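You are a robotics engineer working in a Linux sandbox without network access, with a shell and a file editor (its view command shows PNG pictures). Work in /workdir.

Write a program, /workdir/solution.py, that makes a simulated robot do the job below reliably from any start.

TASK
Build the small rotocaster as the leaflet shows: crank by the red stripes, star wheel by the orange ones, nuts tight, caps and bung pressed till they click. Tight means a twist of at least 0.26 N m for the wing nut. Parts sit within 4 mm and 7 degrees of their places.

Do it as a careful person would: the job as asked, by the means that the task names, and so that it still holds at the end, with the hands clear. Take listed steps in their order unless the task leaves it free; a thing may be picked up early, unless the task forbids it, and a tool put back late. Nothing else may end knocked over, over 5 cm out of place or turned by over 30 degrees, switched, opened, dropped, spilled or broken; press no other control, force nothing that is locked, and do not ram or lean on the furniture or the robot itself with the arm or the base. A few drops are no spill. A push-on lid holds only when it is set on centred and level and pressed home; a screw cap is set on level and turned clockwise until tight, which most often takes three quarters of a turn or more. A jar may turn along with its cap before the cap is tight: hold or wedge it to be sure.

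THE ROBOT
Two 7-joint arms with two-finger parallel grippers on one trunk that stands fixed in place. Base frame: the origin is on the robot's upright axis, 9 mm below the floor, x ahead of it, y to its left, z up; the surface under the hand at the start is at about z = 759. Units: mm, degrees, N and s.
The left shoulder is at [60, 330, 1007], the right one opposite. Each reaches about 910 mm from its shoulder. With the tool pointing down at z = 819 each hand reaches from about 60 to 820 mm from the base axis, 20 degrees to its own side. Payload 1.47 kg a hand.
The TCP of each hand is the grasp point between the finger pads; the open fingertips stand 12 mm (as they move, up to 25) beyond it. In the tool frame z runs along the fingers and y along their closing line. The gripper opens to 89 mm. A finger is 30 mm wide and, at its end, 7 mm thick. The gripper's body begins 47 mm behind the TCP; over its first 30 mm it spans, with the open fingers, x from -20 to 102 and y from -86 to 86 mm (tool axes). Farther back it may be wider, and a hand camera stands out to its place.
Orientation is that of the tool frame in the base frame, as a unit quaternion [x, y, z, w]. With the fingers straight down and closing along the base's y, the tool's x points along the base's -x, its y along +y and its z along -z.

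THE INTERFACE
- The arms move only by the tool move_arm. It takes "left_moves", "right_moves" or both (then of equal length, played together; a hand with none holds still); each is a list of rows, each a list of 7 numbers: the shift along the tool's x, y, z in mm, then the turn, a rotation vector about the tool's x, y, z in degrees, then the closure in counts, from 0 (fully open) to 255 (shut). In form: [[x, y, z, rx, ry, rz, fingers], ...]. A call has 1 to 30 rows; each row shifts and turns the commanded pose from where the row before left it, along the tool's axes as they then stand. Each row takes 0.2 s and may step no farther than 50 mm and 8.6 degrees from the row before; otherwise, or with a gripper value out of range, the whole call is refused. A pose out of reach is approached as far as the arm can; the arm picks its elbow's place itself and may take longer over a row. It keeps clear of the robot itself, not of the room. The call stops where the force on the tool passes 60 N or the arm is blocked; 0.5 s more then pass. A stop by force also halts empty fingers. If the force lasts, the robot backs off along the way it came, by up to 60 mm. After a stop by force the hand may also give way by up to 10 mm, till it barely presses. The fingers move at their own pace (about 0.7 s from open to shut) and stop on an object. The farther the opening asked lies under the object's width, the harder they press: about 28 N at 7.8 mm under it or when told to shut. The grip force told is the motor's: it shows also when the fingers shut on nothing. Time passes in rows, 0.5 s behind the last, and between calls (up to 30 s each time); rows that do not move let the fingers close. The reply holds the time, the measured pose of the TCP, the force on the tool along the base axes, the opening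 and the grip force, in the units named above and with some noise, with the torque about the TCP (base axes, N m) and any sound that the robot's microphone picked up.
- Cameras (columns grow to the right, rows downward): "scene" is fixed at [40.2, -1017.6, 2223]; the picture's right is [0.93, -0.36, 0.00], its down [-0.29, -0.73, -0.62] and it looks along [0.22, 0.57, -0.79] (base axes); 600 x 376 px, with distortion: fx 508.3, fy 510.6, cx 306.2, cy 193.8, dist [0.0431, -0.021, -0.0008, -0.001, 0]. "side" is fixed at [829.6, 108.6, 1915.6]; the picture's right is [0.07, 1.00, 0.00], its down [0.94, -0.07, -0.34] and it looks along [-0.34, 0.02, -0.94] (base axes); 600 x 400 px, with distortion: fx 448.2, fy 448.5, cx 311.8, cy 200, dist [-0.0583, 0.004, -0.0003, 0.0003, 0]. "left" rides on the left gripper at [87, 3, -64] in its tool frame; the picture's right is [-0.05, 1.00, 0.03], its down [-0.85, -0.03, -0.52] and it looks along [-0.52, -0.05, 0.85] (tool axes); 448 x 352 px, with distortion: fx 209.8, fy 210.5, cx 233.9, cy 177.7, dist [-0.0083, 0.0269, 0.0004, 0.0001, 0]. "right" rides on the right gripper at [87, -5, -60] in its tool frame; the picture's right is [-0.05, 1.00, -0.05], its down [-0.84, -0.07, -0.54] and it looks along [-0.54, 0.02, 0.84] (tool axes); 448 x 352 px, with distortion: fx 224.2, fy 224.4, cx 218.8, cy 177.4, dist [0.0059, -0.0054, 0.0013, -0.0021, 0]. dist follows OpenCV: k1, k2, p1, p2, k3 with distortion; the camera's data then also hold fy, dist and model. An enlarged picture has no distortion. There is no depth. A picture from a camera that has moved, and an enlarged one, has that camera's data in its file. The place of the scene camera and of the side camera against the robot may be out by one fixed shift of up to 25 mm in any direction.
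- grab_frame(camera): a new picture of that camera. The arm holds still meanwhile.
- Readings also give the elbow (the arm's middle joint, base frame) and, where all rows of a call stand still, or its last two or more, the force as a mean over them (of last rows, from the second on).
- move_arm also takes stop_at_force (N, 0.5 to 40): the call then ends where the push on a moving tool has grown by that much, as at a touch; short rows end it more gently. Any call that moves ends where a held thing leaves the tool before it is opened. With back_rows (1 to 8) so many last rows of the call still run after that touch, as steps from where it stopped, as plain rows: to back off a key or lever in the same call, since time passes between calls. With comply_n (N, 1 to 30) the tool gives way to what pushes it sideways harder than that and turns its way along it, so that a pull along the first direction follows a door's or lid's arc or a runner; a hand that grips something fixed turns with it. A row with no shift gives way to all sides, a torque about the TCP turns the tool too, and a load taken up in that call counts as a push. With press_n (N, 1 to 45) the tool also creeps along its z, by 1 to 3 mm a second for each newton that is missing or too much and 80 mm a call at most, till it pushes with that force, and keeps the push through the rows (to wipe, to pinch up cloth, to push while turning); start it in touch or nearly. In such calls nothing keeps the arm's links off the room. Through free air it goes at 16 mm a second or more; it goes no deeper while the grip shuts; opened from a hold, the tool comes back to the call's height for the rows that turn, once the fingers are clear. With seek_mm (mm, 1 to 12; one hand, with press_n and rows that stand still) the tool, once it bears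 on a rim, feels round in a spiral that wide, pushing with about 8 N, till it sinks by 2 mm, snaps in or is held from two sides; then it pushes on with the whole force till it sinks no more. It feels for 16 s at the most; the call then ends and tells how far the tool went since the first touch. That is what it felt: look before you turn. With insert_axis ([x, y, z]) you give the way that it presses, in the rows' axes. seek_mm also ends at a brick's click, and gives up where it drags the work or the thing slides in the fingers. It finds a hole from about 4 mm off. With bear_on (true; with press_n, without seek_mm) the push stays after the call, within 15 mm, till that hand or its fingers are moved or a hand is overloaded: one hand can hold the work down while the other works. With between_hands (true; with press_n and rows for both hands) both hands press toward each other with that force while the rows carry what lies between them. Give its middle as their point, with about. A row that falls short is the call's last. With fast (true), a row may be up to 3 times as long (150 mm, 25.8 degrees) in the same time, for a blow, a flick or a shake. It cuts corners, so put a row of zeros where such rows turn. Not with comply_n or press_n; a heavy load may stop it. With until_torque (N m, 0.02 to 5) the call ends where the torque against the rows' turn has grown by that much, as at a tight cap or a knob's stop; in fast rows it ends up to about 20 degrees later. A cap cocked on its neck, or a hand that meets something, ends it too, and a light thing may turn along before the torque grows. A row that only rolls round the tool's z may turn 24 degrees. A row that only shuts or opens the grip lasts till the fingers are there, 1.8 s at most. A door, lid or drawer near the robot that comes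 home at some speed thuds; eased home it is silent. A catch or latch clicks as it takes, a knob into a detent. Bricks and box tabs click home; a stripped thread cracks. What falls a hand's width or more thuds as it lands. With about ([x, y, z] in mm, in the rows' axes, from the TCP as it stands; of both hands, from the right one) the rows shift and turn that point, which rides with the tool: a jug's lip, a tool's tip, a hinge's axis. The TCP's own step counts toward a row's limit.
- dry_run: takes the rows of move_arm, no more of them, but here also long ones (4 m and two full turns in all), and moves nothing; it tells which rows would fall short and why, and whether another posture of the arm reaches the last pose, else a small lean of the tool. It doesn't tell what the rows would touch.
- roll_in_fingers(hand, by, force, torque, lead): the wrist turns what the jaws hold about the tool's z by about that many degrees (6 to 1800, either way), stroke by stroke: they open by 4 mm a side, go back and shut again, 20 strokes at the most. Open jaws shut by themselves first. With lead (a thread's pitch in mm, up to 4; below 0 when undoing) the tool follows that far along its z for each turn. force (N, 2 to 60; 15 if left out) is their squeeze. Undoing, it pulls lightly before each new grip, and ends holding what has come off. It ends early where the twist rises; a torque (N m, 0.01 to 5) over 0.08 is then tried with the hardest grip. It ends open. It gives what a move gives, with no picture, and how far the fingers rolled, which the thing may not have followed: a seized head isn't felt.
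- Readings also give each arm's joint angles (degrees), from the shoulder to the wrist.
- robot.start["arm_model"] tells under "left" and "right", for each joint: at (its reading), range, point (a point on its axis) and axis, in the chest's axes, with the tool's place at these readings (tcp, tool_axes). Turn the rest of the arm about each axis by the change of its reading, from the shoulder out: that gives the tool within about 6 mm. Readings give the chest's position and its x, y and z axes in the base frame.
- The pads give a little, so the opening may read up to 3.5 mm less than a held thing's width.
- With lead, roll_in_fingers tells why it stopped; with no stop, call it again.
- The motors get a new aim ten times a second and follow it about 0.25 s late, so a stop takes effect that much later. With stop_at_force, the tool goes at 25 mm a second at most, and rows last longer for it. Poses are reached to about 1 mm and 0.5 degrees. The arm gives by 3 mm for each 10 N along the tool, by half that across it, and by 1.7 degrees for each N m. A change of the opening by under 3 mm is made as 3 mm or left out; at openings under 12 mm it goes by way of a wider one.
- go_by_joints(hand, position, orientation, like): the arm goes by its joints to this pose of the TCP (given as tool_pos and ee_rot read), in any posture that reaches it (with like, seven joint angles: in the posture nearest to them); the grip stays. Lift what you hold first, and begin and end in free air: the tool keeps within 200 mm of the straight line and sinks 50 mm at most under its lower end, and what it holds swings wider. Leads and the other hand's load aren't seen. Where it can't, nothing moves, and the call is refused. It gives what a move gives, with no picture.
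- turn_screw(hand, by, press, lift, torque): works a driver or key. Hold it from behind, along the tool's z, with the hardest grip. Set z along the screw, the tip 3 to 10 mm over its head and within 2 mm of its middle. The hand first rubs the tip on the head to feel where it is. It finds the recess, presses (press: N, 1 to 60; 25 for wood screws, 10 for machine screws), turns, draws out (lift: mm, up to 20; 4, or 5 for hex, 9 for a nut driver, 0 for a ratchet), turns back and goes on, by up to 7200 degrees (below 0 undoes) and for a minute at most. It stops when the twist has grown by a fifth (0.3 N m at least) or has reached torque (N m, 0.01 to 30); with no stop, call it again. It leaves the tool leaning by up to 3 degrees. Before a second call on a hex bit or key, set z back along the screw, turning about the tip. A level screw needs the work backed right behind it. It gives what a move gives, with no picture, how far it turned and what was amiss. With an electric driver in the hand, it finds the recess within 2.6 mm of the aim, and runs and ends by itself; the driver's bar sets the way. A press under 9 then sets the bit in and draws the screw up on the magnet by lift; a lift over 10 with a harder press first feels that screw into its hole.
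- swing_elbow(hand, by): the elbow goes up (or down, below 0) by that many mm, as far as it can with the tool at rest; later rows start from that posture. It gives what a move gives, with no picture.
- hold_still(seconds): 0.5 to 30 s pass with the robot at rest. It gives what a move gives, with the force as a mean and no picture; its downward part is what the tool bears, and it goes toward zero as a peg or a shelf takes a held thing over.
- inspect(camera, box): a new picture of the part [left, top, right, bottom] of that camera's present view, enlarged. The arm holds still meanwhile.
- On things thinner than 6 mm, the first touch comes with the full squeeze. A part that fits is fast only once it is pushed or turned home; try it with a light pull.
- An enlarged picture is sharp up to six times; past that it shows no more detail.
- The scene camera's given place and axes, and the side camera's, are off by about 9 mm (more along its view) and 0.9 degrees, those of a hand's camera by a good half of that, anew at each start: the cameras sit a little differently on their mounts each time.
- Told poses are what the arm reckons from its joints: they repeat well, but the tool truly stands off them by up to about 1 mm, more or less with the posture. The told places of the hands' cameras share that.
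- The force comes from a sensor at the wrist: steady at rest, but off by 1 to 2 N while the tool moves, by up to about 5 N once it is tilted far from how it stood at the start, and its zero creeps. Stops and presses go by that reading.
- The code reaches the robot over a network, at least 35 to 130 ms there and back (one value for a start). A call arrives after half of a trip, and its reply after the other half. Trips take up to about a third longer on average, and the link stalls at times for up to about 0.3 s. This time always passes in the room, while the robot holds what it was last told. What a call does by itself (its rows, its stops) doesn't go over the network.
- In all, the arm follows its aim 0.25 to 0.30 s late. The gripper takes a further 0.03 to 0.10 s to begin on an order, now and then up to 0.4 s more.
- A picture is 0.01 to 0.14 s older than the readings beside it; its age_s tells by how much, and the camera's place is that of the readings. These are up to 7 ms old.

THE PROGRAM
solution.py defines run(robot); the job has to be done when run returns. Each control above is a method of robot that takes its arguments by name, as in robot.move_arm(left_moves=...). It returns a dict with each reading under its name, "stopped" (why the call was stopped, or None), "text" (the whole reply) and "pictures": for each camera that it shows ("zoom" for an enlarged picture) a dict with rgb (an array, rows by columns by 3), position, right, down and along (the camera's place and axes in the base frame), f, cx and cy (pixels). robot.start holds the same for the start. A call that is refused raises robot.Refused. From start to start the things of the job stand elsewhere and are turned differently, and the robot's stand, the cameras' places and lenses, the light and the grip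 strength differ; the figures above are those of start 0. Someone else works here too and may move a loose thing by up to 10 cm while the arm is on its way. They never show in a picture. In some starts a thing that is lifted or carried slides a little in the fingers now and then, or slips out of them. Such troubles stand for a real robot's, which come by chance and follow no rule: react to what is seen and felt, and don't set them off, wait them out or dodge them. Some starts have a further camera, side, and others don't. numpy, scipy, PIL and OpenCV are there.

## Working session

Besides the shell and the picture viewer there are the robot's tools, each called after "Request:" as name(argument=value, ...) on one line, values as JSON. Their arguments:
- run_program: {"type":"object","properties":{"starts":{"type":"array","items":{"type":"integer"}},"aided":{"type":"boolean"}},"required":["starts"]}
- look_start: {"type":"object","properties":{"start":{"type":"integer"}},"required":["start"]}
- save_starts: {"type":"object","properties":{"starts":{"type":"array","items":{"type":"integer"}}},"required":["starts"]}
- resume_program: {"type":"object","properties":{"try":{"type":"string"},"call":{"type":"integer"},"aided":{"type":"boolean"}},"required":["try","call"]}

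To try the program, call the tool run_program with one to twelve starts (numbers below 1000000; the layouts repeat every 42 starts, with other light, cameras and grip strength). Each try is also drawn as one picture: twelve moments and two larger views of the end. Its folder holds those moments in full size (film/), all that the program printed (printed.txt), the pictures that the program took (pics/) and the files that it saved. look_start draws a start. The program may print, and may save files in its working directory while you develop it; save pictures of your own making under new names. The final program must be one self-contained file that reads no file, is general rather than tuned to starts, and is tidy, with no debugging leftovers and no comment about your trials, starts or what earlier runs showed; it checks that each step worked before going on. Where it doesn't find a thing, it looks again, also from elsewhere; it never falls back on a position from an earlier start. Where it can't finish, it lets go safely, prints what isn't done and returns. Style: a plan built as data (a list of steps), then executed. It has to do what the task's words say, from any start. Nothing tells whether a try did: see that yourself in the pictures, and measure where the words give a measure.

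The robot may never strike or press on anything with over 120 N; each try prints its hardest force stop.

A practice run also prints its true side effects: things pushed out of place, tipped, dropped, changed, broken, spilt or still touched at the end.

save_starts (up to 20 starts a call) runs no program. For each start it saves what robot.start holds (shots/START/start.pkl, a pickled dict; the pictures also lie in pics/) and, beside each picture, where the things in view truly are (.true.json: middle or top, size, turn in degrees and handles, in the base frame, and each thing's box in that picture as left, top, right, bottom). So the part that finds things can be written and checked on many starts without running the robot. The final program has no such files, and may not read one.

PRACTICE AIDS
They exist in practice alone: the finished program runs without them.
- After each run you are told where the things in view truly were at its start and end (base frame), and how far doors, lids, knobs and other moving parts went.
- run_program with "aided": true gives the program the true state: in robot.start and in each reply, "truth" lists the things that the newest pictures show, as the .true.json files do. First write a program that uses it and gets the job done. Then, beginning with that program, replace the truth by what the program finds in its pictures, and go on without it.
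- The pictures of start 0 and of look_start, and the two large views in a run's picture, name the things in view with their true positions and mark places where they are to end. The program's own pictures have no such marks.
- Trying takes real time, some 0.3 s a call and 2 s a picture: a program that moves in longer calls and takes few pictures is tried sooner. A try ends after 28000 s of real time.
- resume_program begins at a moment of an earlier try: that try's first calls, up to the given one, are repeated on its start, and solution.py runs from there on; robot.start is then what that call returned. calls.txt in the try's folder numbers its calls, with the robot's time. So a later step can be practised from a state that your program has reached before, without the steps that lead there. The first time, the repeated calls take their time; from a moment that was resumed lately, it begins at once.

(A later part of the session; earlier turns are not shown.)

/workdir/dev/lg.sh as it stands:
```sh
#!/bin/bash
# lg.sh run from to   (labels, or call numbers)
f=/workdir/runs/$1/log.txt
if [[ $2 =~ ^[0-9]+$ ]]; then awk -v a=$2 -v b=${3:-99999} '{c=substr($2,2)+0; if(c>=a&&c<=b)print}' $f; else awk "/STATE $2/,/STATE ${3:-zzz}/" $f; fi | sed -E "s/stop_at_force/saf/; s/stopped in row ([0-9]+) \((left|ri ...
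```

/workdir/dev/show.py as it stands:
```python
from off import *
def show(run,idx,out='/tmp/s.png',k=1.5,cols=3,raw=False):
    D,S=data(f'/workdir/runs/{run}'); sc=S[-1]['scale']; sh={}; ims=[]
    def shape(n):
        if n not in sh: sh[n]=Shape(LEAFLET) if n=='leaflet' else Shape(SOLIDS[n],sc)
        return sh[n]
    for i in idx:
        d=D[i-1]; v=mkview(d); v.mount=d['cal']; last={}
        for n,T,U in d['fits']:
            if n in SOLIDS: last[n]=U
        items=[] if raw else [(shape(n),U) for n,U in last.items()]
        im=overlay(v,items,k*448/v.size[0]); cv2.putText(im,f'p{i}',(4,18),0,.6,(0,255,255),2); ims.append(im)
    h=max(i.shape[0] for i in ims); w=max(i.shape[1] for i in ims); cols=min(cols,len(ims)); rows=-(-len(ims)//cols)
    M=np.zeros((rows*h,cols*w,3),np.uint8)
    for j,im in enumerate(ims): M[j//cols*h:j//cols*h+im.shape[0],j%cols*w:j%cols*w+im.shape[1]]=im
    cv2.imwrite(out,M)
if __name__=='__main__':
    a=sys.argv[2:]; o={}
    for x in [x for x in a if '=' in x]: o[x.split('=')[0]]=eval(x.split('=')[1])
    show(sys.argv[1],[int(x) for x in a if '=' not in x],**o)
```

Request:
run_program(starts=[85,87,89,95,96,97,99,100,102,103])

```text
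start 85: the program ran to its end; ended at 1934 s after 1211 calls; force stops 1, the hardest at 60 N; side effects: none; picture: runs/034_start85/film.png
truly, at the start (base frame, mm): caster base board middle [493.0, 49.0, 780.0], turned -176.0 degrees; upright middle [761.0, -223.0, 842.0], turned 167.0 degrees; frame rest middle [283.0, 529.0, 821.0], turned -141.0 degrees; upright middle [747.0, -286.0, 842.0], turned 167.0 degrees; frame rest middle [384.0, 608.0, 821.0], turned 81.0 degrees; striker peg middle [276.0, -259.0, 782.0], turned -90.0 degrees; outer frame middle [629.0, 454.0, 772.0], turned -178.0 degrees; inner frame middle [355.0, 375.0, 794.0], turned 16.0 degrees; star wheel middle [733.0, -350.0, 800.0], turned 77.0 degrees; crank middle [433.0, -187.0, 767.0], turned -134.0 degrees; lower mould half middle [478.0, -514.0, 772.0], turned 158.0 degrees; upper mould half middle [659.0, -547.0, 769.0], turned 8.0 degrees; clamp batten middle [371.0, -364.0, 763.0], turned -169.0 degrees; black bearing cap middle [562.0, -234.0, 768.0], turned -59.0 degrees; black bearing cap middle [335.0, -277.0, 765.0], turned 166.0 degrees; blue bearing cap middle [627.0, -267.0, 765.0], turned -7.0 degrees
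truly, at the end (base frame, mm): caster base board middle [494.0, 49.0, 780.0], turned -176.0 degrees; upright middle [633.0, 58.0, 843.0], turned -86.0 degrees; frame rest middle [499.0, -24.0, 831.0], turned 4.0 degrees; upright middle [354.0, 40.0, 843.0], turned 94.0 degrees; frame rest middle [489.0, 122.0, 831.0], turned 4.0 degrees; striker peg middle [470.0, 47.0, 790.0], turned 28.0 degrees; outer frame middle [484.0, 49.0, 910.0], turned -176.0 degrees; inner frame middle [495.0, 61.0, 932.0], turned -177.0 degrees; star wheel middle [489.0, 155.0, 913.0], turned -176.0 degrees; crank middle [311.0, 66.0, 912.0], turned -177.0 degrees; lower mould half middle [496.0, 49.0, 915.0], turned -177.0 degrees; upper mould half middle [496.0, 49.0, 936.0], turned 3.0 degrees; clamp batten middle [495.0, 49.0, 954.0], turned -177.0 degrees; black bearing cap middle [354.0, 40.0, 922.0], turned -86.0 degrees; black bearing cap middle [634.0, 58.0, 922.0], turned 93.0 degrees; blue bearing cap middle [490.0, 133.0, 922.0], turned -176.0 degrees
c296 red-side upright: the upright won't go in
c384 outer frame: the outer frame isn't where it was
c1211 The rotocaster is built.
c1211 real 2825 cpu 139 pics 189

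start 87: the program ran to its end; ended at 1173 s after 513 calls; force stops 0; side effects: none; picture: runs/034_start87/film.png
truly, at the start (base frame, mm): caster base board middle [459.0, 39.0, 764.0], turned -7.0 degrees; upright middle [691.0, -285.0, 818.0], turned 175.0 degrees; frame rest middle [305.0, 370.0, 799.0], turned -97.0 degrees; upright middle [685.0, -341.0, 818.0], turned 175.0 degrees; frame rest middle [455.0, 379.0, 799.0], turned 126.0 degrees; striker peg middle [536.0, -431.0, 766.0], turned 38.0 degrees; outer frame middle [700.0, 437.0, 757.0], turned 63.0 degrees; inner frame middle [464.0, 249.0, 776.0], turned 85.0 degrees; star wheel middle [771.0, -408.0, 764.0], turned 103.0 degrees; crank middle [489.0, -181.0, 752.0], turned 95.0 degrees; lower mould half middle [380.0, -652.0, 757.0], turned 37.0 degrees; upper mould half middle [721.0, -121.0, 754.0], turned -43.0 degrees; clamp batten middle [480.0, -285.0, 749.0], turned -98.0 degrees; black bearing cap middle [396.0, -306.0, 751.0], turned 133.0 degrees; black bearing cap middle [553.0, -369.0, 751.0], turned 22.0 degrees; blue bearing cap middle [605.0, -403.0, 753.0], turned -93.0 degrees
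truly, at the end (base frame, mm): caster base board middle [459.0, 39.0, 764.0], turned -7.0 degrees; upright middle [691.0, -285.0, 818.0], turned 175.0 degrees; frame rest middle [305.0, 370.0, 799.0], turned -97.0 degrees; upright middle [685.0, -341.0, 818.0], turned 175.0 degrees; frame rest middle [455.0, 379.0, 799.0], turned 126.0 degrees; striker peg middle [480.0, 37.0, 772.0], turned -11.0 degrees; outer frame middle [700.0, 437.0, 757.0], turned 63.0 degrees; inner frame middle [464.0, 249.0, 776.0], turned 85.0 degrees; star wheel middle [771.0, -408.0, 764.0], turned 103.0 degrees; crank middle [489.0, -181.0, 752.0], turned 95.0 degrees; lower mould half middle [380.0, -652.0, 757.0], turned 37.0 degrees; upper mould half middle [721.0, -121.0, 754.0], turned -43.0 degrees; clamp batten middle [480.0, -285.0, 749.0], turned -98.0 degrees; black bearing cap middle [396.0, -306.0, 751.0], turned 133.0 degrees; black bearing cap middle [553.0, -369.0, 751.0], turned 22.0 degrees; blue bearing cap middle [605.0, -403.0, 753.0], turned -93.0 degrees
c97 peg: the peg doesn't sit in its place
c264 peg: no peg lies so that it can be taken
c334 peg: no peg lies so that it can be taken
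c378 peg: no peg lies so that it can be taken
c422 peg: no peg lies so that it can be taken
c466 peg: no peg lies so that it can be taken
c510 peg: no peg lies so that it can be taken
c513 Not done: peg, orange-side rest, plain-side rest, red-side upright, plain-side upright, outer frame, inner frame, red-side upright's cap, plain-side upright's cap, orange-side frame cap, plain-side frame cap, crank, star wheel, lower mould, upper mould, batten, first wing nut, second wing nut, bung
c513 real 1403 cpu 395 pics 217

start 89: the program ran to its end; ended at 1789 s after 1129 calls; force stops 0; side effects: none; picture: runs/034_start89/film.png
truly, at the start (base frame, mm): caster base board middle [527.0, 69.0, 774.0], turned -103.0 degrees; upright middle [705.0, -199.0, 830.0], turned -178.0 degrees; frame rest middle [360.0, 587.0, 811.0], turned 93.0 degrees; upright middle [708.0, -257.0, 830.0], turned -178.0 degrees; frame rest middle [462.0, 592.0, 811.0], turned 164.0 degrees; striker peg middle [467.0, -423.0, 776.0], turned -9.0 degrees; outer frame middle [763.0, 518.0, 767.0], turned 110.0 degrees; inner frame middle [377.0, 336.0, 787.0], turned -126.0 degrees; star wheel middle [710.0, -316.0, 792.0], turned 92.0 degrees; crank middle [290.0, -422.0, 762.0], turned -116.0 degrees; lower mould half middle [358.0, -497.0, 766.0], turned -64.0 degrees; upper mould half middle [521.0, -328.0, 764.0], turned 61.0 degrees; clamp batten middle [333.0, -306.0, 758.0], turned -1.0 degrees; blue bearing cap middle [430.0, -280.0, 760.0], turned 109.0 degrees; blue bearing cap middle [340.0, -120.0, 760.0], turned 102.0 degrees; black bearing cap middle [476.0, -216.0, 760.0], turned -51.0 degrees
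truly, at the end (base frame, mm): caster base board middle [528.0, 69.0, 774.0], turned -103.0 degrees; upright middle [557.0, 191.0, 831.0], turned 167.0 degrees; frame rest middle [464.0, 84.0, 819.0], turned -104.0 degrees; upright middle [499.0, -54.0, 831.0], turned -13.0 degrees; frame rest middle [592.0, 54.0, 819.0], turned -103.0 degrees; striker peg middle [523.0, 48.0, 783.0], turned -102.0 degrees; outer frame middle [526.0, 60.0, 890.0], turned -103.0 degrees; inner frame middle [519.0, 72.0, 910.0], turned -103.0 degrees; star wheel middle [436.0, 92.0, 894.0], turned 76.0 degrees; crank middle [465.0, -85.0, 892.0], turned -103.0 degrees; lower mould half middle [529.0, 70.0, 896.0], turned 77.0 degrees; upper mould half middle [529.0, 70.0, 914.0], turned -104.0 degrees; clamp batten middle [529.0, 69.0, 930.0], turned 76.0 degrees; blue bearing cap middle [557.0, 191.0, 901.0], turned -14.0 degrees; blue bearing cap middle [499.0, -54.0, 901.0], turned 166.0 degrees; black bearing cap middle [601.0, 52.0, 901.0], turned 76.0 degrees
c297 red-side upright's cap: the fingers missed the blue cap
c1129 The rotocaster is built.
c1129 real 2906 cpu 141 pics 168

start 95: the program ran to its end; ended at 1637 s after 998 calls; force stops 0; side effects: none; picture: runs/034_start95/film.png
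truly, at the start (base frame, mm): caster base board middle [496.0, 43.0, 776.0], turned 168.0 degrees; upright middle [658.0, -297.0, 836.0], turned -157.0 degrees; frame rest middle [597.0, 473.0, 815.0], turned 131.0 degrees; upright middle [682.0, -355.0, 836.0], turned -157.0 degrees; frame rest middle [451.0, 535.0, 815.0], turned 109.0 degrees; striker peg middle [350.0, -419.0, 778.0], turned -48.0 degrees; outer frame middle [782.0, 416.0, 768.0], turned -124.0 degrees; inner frame middle [404.0, 327.0, 789.0], turned -42.0 degrees; star wheel middle [800.0, -409.0, 776.0], turned 164.0 degrees; crank middle [484.0, -509.0, 762.0], turned 15.0 degrees; lower mould half middle [570.0, -597.0, 767.0], turned 16.0 degrees; upper mould half middle [510.0, -154.0, 764.0], turned -25.0 degrees; clamp batten middle [311.0, -213.0, 758.0], turned -94.0 degrees; blue bearing cap middle [514.0, -350.0, 760.0], turned 83.0 degrees; blue bearing cap middle [800.0, -539.0, 760.0], turned 84.0 degrees; black bearing cap middle [576.0, -404.0, 760.0], turned 6.0 degrees
truly, at the end (base frame, mm): caster base board middle [496.0, 43.0, 776.0], turned 168.0 degrees; upright middle [362.0, 70.0, 837.0], turned -101.0 degrees; frame rest middle [511.0, 113.0, 825.0], turned 169.0 degrees; upright middle [630.0, 16.0, 837.0], turned -102.0 degrees; frame rest middle [482.0, -28.0, 825.0], turned 169.0 degrees; striker peg middle [473.0, 48.0, 785.0], turned -177.0 degrees; outer frame middle [486.0, 45.0, 902.0], turned 169.0 degrees; inner frame middle [499.0, 54.0, 924.0], turned 168.0 degrees; star wheel middle [518.0, 145.0, 906.0], turned 168.0 degrees; crank middle [327.0, 105.0, 904.0], turned 169.0 degrees; lower mould half middle [498.0, 43.0, 908.0], turned 169.0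 degrees; upper mould half middle [498.0, 43.0, 928.0], turned 169.0 degrees; clamp batten middle [497.0, 42.0, 945.0], turned -12.0 degrees; blue bearing cap middle [362.0, 70.0, 914.0], turned 79.0 degrees; blue bearing cap middle [630.0, 16.0, 914.0], turned 78.0 degrees; black bearing cap middle [481.0, -38.0, 914.0], turned 169.0 degrees
c649 batten: the fingers missed the batten
c996 The rotocaster is built.
c996 real 2437 cpu 119 pics 165

start 96: the program ran to its end; ended at 1690 s after 1017 calls; force stops 0; side effects: none; picture: runs/034_start96/film.png
truly, at the start (base frame, mm): caster base board middle [543.0, -115.0, 763.0], turned 53.0 degrees; upright middle [699.0, -402.0, 821.0], turned 157.0 degrees; frame rest middle [363.0, 376.0, 801.0], turned 57.0 degrees; upright middle [675.0, -458.0, 821.0], turned 157.0 degrees; frame rest middle [527.0, 489.0, 801.0], turned 9.0 degrees; striker peg middle [286.0, -272.0, 765.0], turned 30.0 degrees; outer frame middle [862.0, 297.0, 755.0], turned -145.0 degrees; inner frame middle [557.0, 266.0, 776.0], turned -108.0 degrees; star wheel middle [730.0, -559.0, 763.0], turned -73.0 degrees; crank middle [315.0, -619.0, 750.0], turned 37.0 degrees; lower mould half middle [391.0, -570.0, 755.0], turned 46.0 degrees; upper mould half middle [461.0, -383.0, 752.0], turned 87.0 degrees; clamp batten middle [392.0, -375.0, 746.0], turned -83.0 degrees; black bearing cap middle [541.0, -406.0, 748.0], turned -92.0 degrees; black bearing cap middle [574.0, -432.0, 751.0], turned -107.0 degrees; blue bearing cap middle [484.0, -517.0, 748.0], turned -105.0 degrees
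truly, at the end (base frame, mm): caster base board middle [543.0, -115.0, 763.0], turned 53.0 degrees; upright middle [464.0, -220.0, 822.0], turned 143.0 degrees; frame rest middle [489.0, -73.0, 810.0], turned 53.0 degrees; upright middle [622.0, -9.0, 822.0], turned 143.0 degrees; frame rest middle [598.0, -156.0, 810.0], turned -127.0 degrees; striker peg middle [556.0, -97.0, 772.0], turned -73.0 degrees; outer frame middle [549.0, -105.0, 885.0], turned 53.0 degrees; inner frame middle [552.0, -121.0, 905.0], turned 53.0 degrees; star wheel middle [624.0, -174.0, 888.0], turned 53.0 degrees; crank middle [667.0, 8.0, 887.0], turned 53.0 degrees; lower mould half middle [544.0, -115.0, 890.0], turned -127.0 degrees; upper mould half middle [543.0, -114.0, 910.0], turned -127.0 degrees; clamp batten middle [543.0, -115.0, 926.0], turned 53.0 degrees; black bearing cap middle [464.0, -220.0, 896.0], turned 142.0 degrees; black bearing cap middle [622.0, -9.0, 896.0], turned -37.0 degrees; blue bearing cap middle [480.0, -67.0, 896.0], turned 53.0 degrees
c1004 The rotocaster is built.
c1004 real 2559 cpu 158 pics 162

start 97: the program ran to its end; ended at 1728 s after 1037 calls; force stops 0; side effects: none; picture: runs/034_start97/film.png
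truly, at the start (base frame, mm): caster base board middle [621.0, 60.0, 769.0], turned 95.0 degrees; upright middle [762.0, -288.0, 829.0], turned -7.0 degrees; frame rest middle [500.0, 333.0, 808.0], turned -151.0 degrees; upright middle [754.0, -349.0, 829.0], turned 173.0 degrees; frame rest middle [352.0, 511.0, 808.0], turned -26.0 degrees; striker peg middle [374.0, -531.0, 771.0], turned -136.0 degrees; outer frame middle [794.0, 411.0, 761.0], turned 31.0 degrees; inner frame middle [358.0, 325.0, 783.0], turned -179.0 degrees; star wheel middle [602.0, -386.0, 769.0], turned -32.0 degrees; crank middle [479.0, -431.0, 756.0], turned -162.0 degrees; lower mould half middle [388.0, -397.0, 761.0], turned 93.0 degrees; upper mould half middle [541.0, -530.0, 758.0], turned 70.0 degrees; clamp batten middle [389.0, -130.0, 752.0], turned 41.0 degrees; black bearing cap middle [633.0, -471.0, 754.0], turned 77.0 degrees; black bearing cap middle [466.0, -257.0, 754.0], turned -50.0 degrees; blue bearing cap middle [559.0, -422.0, 757.0], turned -91.0 degrees
truly, at the end (base frame, mm): caster base board middle [621.0, 60.0, 769.0], turned 95.0 degrees; upright middle [609.0, 194.0, 830.0], turned 5.0 degrees; frame rest middle [692.0, 65.0, 818.0], turned 95.0 degrees; upright middle [633.0, -75.0, 830.0], turned -175.0 degrees; frame rest middle [551.0, 53.0, 818.0], turned -85.0 degrees; striker peg middle [619.0, 83.0, 779.0], turned -14.0 degrees; outer frame middle [620.0, 70.0, 894.0], turned 95.0 degrees; inner frame middle [632.0, 60.0, 915.0], turned 95.0 degrees; star wheel middle [724.0, 68.0, 898.0], turned 95.0 degrees; crank middle [632.0, 237.0, 896.0], turned 95.0 degrees; lower mould half middle [622.0, 58.0, 899.0], turned -84.0 degrees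; upper mould half middle [622.0, 58.0, 920.0], turned -84.0 degrees; clamp batten middle [622.0, 58.0, 936.0], turned 95.0 degrees; black bearing cap middle [609.0, 194.0, 906.0], turned 6.0 degrees; blue bearing cap middle [702.0, 66.0, 906.0], turned -85.0 degrees; blue bearing cap middle [540.0, 51.0, 906.0], turned 96.0 degrees
c1037 The rotocaster is built.
c1037 real 2563 cpu 141 pics 165

start 99: the program ran to its end; ended at 2325 s after 1361 calls; force stops 1, the hardest at 60 N; side effects: none; picture: runs/034_start99/film.png
truly, at the start (base frame, mm): caster base board middle [539.0, -41.0, 778.0], turned -173.0 degrees; upright middle [704.0, -262.0, 839.0], turned -168.0 degrees; frame rest middle [352.0, 432.0, 818.0], turned -16.0 degrees; upright middle [717.0, -325.0, 839.0], turned -168.0 degrees; frame rest middle [453.0, 538.0, 818.0], turned -142.0 degrees; striker peg middle [455.0, -192.0, 780.0], turned 136.0 degrees; outer frame middle [780.0, 340.0, 770.0], turned 11.0 degrees; inner frame middle [357.0, 255.0, 792.0], turned -72.0 degrees; star wheel middle [641.0, -391.0, 778.0], turned 0.0 degrees; crank middle [451.0, -584.0, 765.0], turned -90.0 degrees; lower mould half middle [691.0, -581.0, 769.0], turned 73.0 degrees; upper mould half middle [464.0, -392.0, 767.0], turned -54.0 degrees; clamp batten middle [325.0, -134.0, 760.0], turned 96.0 degrees; black bearing cap middle [329.0, -360.0, 763.0], turned -141.0 degrees; black bearing cap middle [551.0, -224.0, 763.0], turned -120.0 degrees; blue bearing cap middle [467.0, -306.0, 763.0], turned -176.0 degrees
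truly, at the end (base frame, mm): caster base board middle [539.0, -41.0, 778.0], turned -173.0 degrees; upright middle [402.0, -59.0, 840.0], turned -83.0 degrees; frame rest middle [548.0, -113.0, 827.0], turned 7.0 degrees; upright middle [676.0, -24.0, 840.0], turned -83.0 degrees; frame rest middle [530.0, 30.0, 827.0], turned -173.0 degrees; striker peg middle [515.0, -44.0, 787.0], turned 45.0 degrees; outer frame middle [529.0, -42.0, 905.0], turned -173.0 degrees; inner frame middle [539.0, -30.0, 927.0], turned -173.0 degrees; star wheel middle [527.0, 63.0, 909.0], turned -173.0 degrees; crank middle [358.0, -35.0, 907.0], turned -173.0 degrees; lower mould half middle [540.0, -41.0, 911.0], turned -173.0 degrees; upper mould half middle [541.0, -41.0, 932.0], turned -173.0 degrees; clamp batten middle [541.0, -41.0, 948.0], turned -172.0 degrees; black bearing cap middle [676.0, -24.0, 917.0], turned 97.0 degrees; black bearing cap middle [402.0, -59.0, 917.0], turned 98.0 degrees; blue bearing cap middle [530.0, 41.0, 917.0], turned 7.0 degrees
c236 outer frame: the outer frame isn't where it was
c620 plain-side frame cap: the blue cap doesn't sit in its place
c783 lower mould: the lower mould doesn't sit in its place
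c821 lower mould: the right arm was held up on its way
c1074 second wing nut: no wing nut lies so that it can be taken
c1361 The rotocaster is built.
c1361 real 3154 cpu 256 pics 231

start 100: the program ran to its end; ended at 1428 s after 918 calls; force stops 0; side effects: none; picture: runs/034_start100/film.png
truly, at the start (base frame, mm): caster base board middle [494.0, 109.0, 772.0], turned -2.0 degrees; upright middle [698.0, -180.0, 831.0], turned -169.0 degrees; frame rest middle [277.0, 487.0, 811.0], turned 45.0 degrees; upright middle [710.0, -241.0, 831.0], turned -169.0 degrees; frame rest middle [353.0, 622.0, 811.0], turned -88.0 degrees; striker peg middle [713.0, -436.0, 774.0], turned -109.0 degrees; outer frame middle [635.0, 527.0, 764.0], turned -96.0 degrees; inner frame middle [391.0, 361.0, 785.0], turned -85.0 degrees; star wheel middle [629.0, -412.0, 772.0], turned -118.0 degrees; crank middle [444.0, -233.0, 759.0], turned 163.0 degrees; lower mould half middle [501.0, -455.0, 763.0], turned -145.0 degrees; upper mould half middle [563.0, -131.0, 761.0], turned -132.0 degrees; clamp batten middle [412.0, -319.0, 754.0], turned 172.0 degrees; black bearing cap middle [601.0, -388.0, 760.0], turned 100.0 degrees; black bearing cap middle [530.0, -278.0, 760.0], turned -120.0 degrees; blue bearing cap middle [380.0, -257.0, 756.0], turned 152.0 degrees
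truly, at the end (base frame, mm): caster base board middle [495.0, 109.0, 772.0], turned -2.0 degrees; upright middle [630.0, 104.0, 832.0], turned -92.0 degrees; frame rest middle [492.0, 38.0, 820.0], turned 178.0 degrees; upright middle [360.0, 113.0, 832.0], turned -92.0 degrees; frame rest middle [498.0, 179.0, 820.0], turned -2.0 degrees; striker peg middle [517.0, 108.0, 781.0], turned -136.0 degrees; outer frame middle [504.0, 108.0, 896.0], turned -2.0 degrees; inner frame middle [493.0, 99.0, 918.0], turned -2.0 degrees; star wheel middle [489.0, 7.0, 900.0], turned -2.0 degrees; crank middle [669.0, 75.0, 898.0], turned -2.0 degrees; lower mould half middle [493.0, 109.0, 902.0], turned 178.0 degrees; upper mould half middle [492.0, 110.0, 922.0], turned -2.0 degrees; clamp batten middle [412.0, -316.0, 766.0], turned 176.0 degrees; black bearing cap middle [360.0, 113.0, 908.0], turned 88.0 degrees; black bearing cap middle [630.0, 104.0, 908.0], turned -92.0 degrees; blue bearing cap middle [490.0, 28.0, 908.0], turned 178.0 degrees
c104 orange-side rest: the rest has slipped out of the fingers
c703 batten: the batten has slipped out of the fingers
c715 batten: no batten lies so that it can be taken
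c727 batten: no batten lies so that it can be taken
c739 batten: no batten lies so that it can be taken
c751 batten: no batten lies so that it can be taken
c862 batten: no batten lies so that it can be taken
c914 batten: no batten lies so that it can be taken
c918 Not done: batten, first wing nut, second wing nut, bung
c918 real 1654 cpu 202 pics 232

start 102: the program ran to its end; ended at 1651 s after 1067 calls; force stops 1, the hardest at 60 N; side effects: none; picture: runs/034_start102/film.png
truly, at the start (base frame, mm): caster base board middle [534.0, -38.0, 773.0], turned -91.0 degrees; upright middle [746.0, -306.0, 835.0], turned 176.0 degrees; frame rest middle [367.0, 429.0, 814.0], turned -60.0 degrees; upright middle [741.0, -371.0, 835.0], turned 176.0 degrees; frame rest middle [512.0, 434.0, 814.0], turned -149.0 degrees; striker peg middle [292.0, -554.0, 775.0], turned -42.0 degrees; outer frame middle [724.0, 431.0, 765.0], turned 147.0 degrees; inner frame middle [439.0, 269.0, 787.0], turned 4.0 degrees; star wheel middle [601.0, -427.0, 773.0], turned 126.0 degrees; crank middle [387.0, -657.0, 759.0], turned 96.0 degrees; lower mould half middle [385.0, -518.0, 764.0], turned -66.0 degrees; upper mould half middle [440.0, -397.0, 761.0], turned -150.0 degrees; clamp batten middle [298.0, -190.0, 755.0], turned 127.0 degrees; blue bearing cap middle [602.0, -345.0, 757.0], turned 16.0 degrees; blue bearing cap middle [288.0, -319.0, 757.0], turned -132.0 degrees; black bearing cap middle [599.0, -280.0, 760.0], turned -70.0 degrees
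truly, at the end (base frame, mm): caster base board middle [534.0, -38.0, 773.0], turned -91.0 degrees; upright middle [532.0, -178.0, 836.0], turned 179.0 degrees; frame rest middle [608.0, -39.0, 823.0], turned -91.0 degrees; upright middle [535.0, 103.0, 836.0], turned 179.0 degrees; frame rest middle [461.0, -37.0, 823.0], turned -91.0 degrees; striker peg middle [534.0, -62.0, 782.0], turned -131.0 degrees; outer frame middle [534.0, -48.0, 903.0], turned -91.0 degrees; inner frame middle [524.0, -36.0, 925.0], turned -91.0 degrees; star wheel middle [377.0, -60.0, 757.0], turned -30.0 degrees; crank middle [503.0, -220.0, 905.0], turned -91.0 degrees; lower mould half middle [535.0, -36.0, 908.0], turned -91.0 degrees; upper mould half middle [536.0, -36.0, 929.0], turned 89.0 degrees; clamp batten middle [535.0, -36.0, 947.0], turned -91.0 degrees; blue bearing cap middle [532.0, -178.0, 915.0], turned 179.0 degrees; blue bearing cap middle [535.0, 103.0, 915.0], turned -1.0 degrees; black bearing cap middle [450.0, -35.0, 915.0], turned -91.0 degrees
c135 plain-side rest: the rest has slipped out of the fingers
c1067 The rotocaster is built.
c1067 real 2346 cpu 120 pics 166

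start 103: the program ran to its end; ended at 2823 s after 1934 calls; force stops 1, the hardest at 63 N; side effects: none; picture: runs/034_start103/film.png
truly, at the start (base frame, mm): caster base board middle [490.0, 44.0, 768.0], turned -82.0 degrees; upright middle [684.0, -152.0, 826.0], turned 178.0 degrees; frame rest middle [370.0, 548.0, 806.0], turned 116.0 degrees; upright middle [682.0, -213.0, 826.0], turned 178.0 degrees; frame rest middle [707.0, 296.0, 806.0], turned -137.0 degrees; striker peg middle [671.0, -495.0, 770.0], turned -104.0 degrees; outer frame middle [807.0, 475.0, 760.0], turned 139.0 degrees; inner frame middle [350.0, 377.0, 781.0], turned 76.0 degrees; star wheel middle [597.0, -311.0, 768.0], turned -134.0 degrees; crank middle [348.0, -471.0, 755.0], turned -52.0 degrees; lower mould half middle [575.0, -489.0, 760.0], turned -102.0 degrees; upper mould half middle [324.0, 40.0, 757.0], turned -61.0 degrees; clamp batten middle [339.0, -280.0, 751.0], turned -67.0 degrees; blue bearing cap middle [325.0, -142.0, 753.0], turned -88.0 degrees; blue bearing cap middle [494.0, -431.0, 753.0], turned -133.0 degrees; black bearing cap middle [335.0, -38.0, 753.0], turned 61.0 degrees
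truly, at the end (base frame, mm): caster base board middle [491.0, 44.0, 768.0], turned -82.0 degrees; upright middle [472.0, 174.0, 827.0], turned -172.0 degrees; frame rest middle [559.0, 54.0, 815.0], turned -82.0 degrees; upright middle [510.0, -86.0, 827.0], turned -172.0 degrees; frame rest middle [423.0, 35.0, 815.0], turned 98.0 degrees; striker peg middle [493.0, 22.0, 777.0], turned 176.0 degrees; outer frame middle [493.0, 35.0, 890.0], turned -82.0 degrees; inner frame middle [482.0, 44.0, 910.0], turned -82.0 degrees; star wheel middle [393.0, 31.0, 893.0], turned -82.0 degrees; crank middle [489.0, -129.0, 892.0], turned -82.0 degrees; lower mould half middle [492.0, 45.0, 895.0], turned 98.0 degrees; upper mould half middle [492.0, 45.0, 915.0], turned 99.0 degrees; clamp batten middle [492.0, 46.0, 931.0], turned 99.0 degrees; blue bearing cap middle [472.0, 174.0, 901.0], turned 7.0 degrees; blue bearing cap middle [510.0, -86.0, 901.0], turned -171.0 degrees; black bearing cap middle [569.0, 57.0, 901.0], turned 98.0 degrees
c652 plain-side frame cap: the black cap won't go in
c789 plain-side frame cap: the black cap won't go in
c927 plain-side frame cap: the black cap won't go in
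c1069 plain-side frame cap: the black cap won't go in
c1208 plain-side frame cap: the black cap won't go in
c1934 The rotocaster is built.
c1934 real 4050 cpu 175 pics 274
```

```bash
cd /workdir; grep -n "thud\|force on the tool passed\|60 N\|STATE" runs/034_start102/log.txt | cut -c1-220 | tail -22; dev/lg.sh 034_start102 "star wheel" "lower mould" | grep -v go_b | cut -c1-170 | tail -32
```

```text
108:[357s c179 p50] == STATE red-side upright
127:[407s c209 p56] == STATE plain-side upright
148:[464s c246 p62] == STATE outer frame
169:[508s c278 p68] == STATE inner frame
189:[545s c309 p74] == STATE red-side upright's cap
217:[617s c359 p81] == STATE plain-side upright's cap
252:[718s c431 p90] == STATE orange-side frame cap
276:[776s c478 p97] == STATE plain-side frame cap
317:[939s c567 p108] == STATE crank
334:[984s c595 p114] == STATE star wheel
349:[1032s c625 p119]    move r {} ->  {'heard': 'thud'} [407.1 -35.4 936.5] F [0.2 0.3 0. ] M [-0.01  0.07 -0.02] g 66.4
352:[1034s c628 p120] == STATE lower mould
371:[1085s c662 p126] == STATE upper mould
391:[1134s c692 p132] == STATE batten
411:[1196s c726 p138] == STATE first wing nut
443:[1548s c826 p144] == STATE second wing nut
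496:[2022s c947 p150] == STATE first wing nut
530:[2149s c978 p153] == STATE second wing nut
554:[2215s c1000 p156] == STATE first wing nut
564:[2233s c1013 p159] == STATE bung
590:[2331s c1058 p165]    move r {'press_n': 44.6} -> stopped in row 3 (right hand): the force on the tool passed its limit at 60 N (the readings are from after the {'heard': 'snap'} [536.4 -37.7 994. ] F [0.4 0.  0.4] M
597:[2346s c1067 p166] == STATE end
[c595 p114] == STATE star wheel
[c595 p114] take star wheel right 1.99 [0, 0] w 45.72 [602. -429. 773.]
[c599 p115] sight star wheel [-.2 1.2 .] [-. -. .] sup .84
[c611 p116] hand star wheel [-6.6 .6 17.2] [. -39.4 -.] sup .51
[c612 p117] sight inner frame [1.5 -2. -.] [. -. .1] sup .85
[c616 p118] hand star wheel [.8 .1 1.2] [.1 .2 -.1] sup .55
[c616 p118] host inner frame [-.7 .1 -.4] [. . -.] sup .72
[c621 p118] r {p6} [408.3 -34.6 936.] F [-7.1 -.3 1.4] M [-.02 .23 .06] g 45.9
[c621 p118] SHORT -4.76
[c622 p118] r {p1} [407.2 -35.2 936.4] F [-.9 .5 -.3] M [-.02 .11 .] g 45.9
[c624 p119] hand star wheel [.6 -.1 .] [. .3 -.] sup .52
[c624 p119] host inner frame [2. .3 2.] [.1 -. -.1] sup .51
[c624 p119] (state)
[c625 p119] r {} {heard: thud} [407.1 -35.4 936.5] F [.2 .3 .] M [-.01 .07 -.02] g 66.4
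[c628 p120] host inner frame [-.9 .2 -.5] [. -. -.] sup .71
[c628 p120] CHECK [-.5 .9 .3 -1.1 -. .]
[c628 p120] == STATE lower mould
```

```bash
cd /workdir/dev && python3 show.py 034_start102 115 116 117 118 119 120 k=1 cols=3
```

```text
(no output)
```

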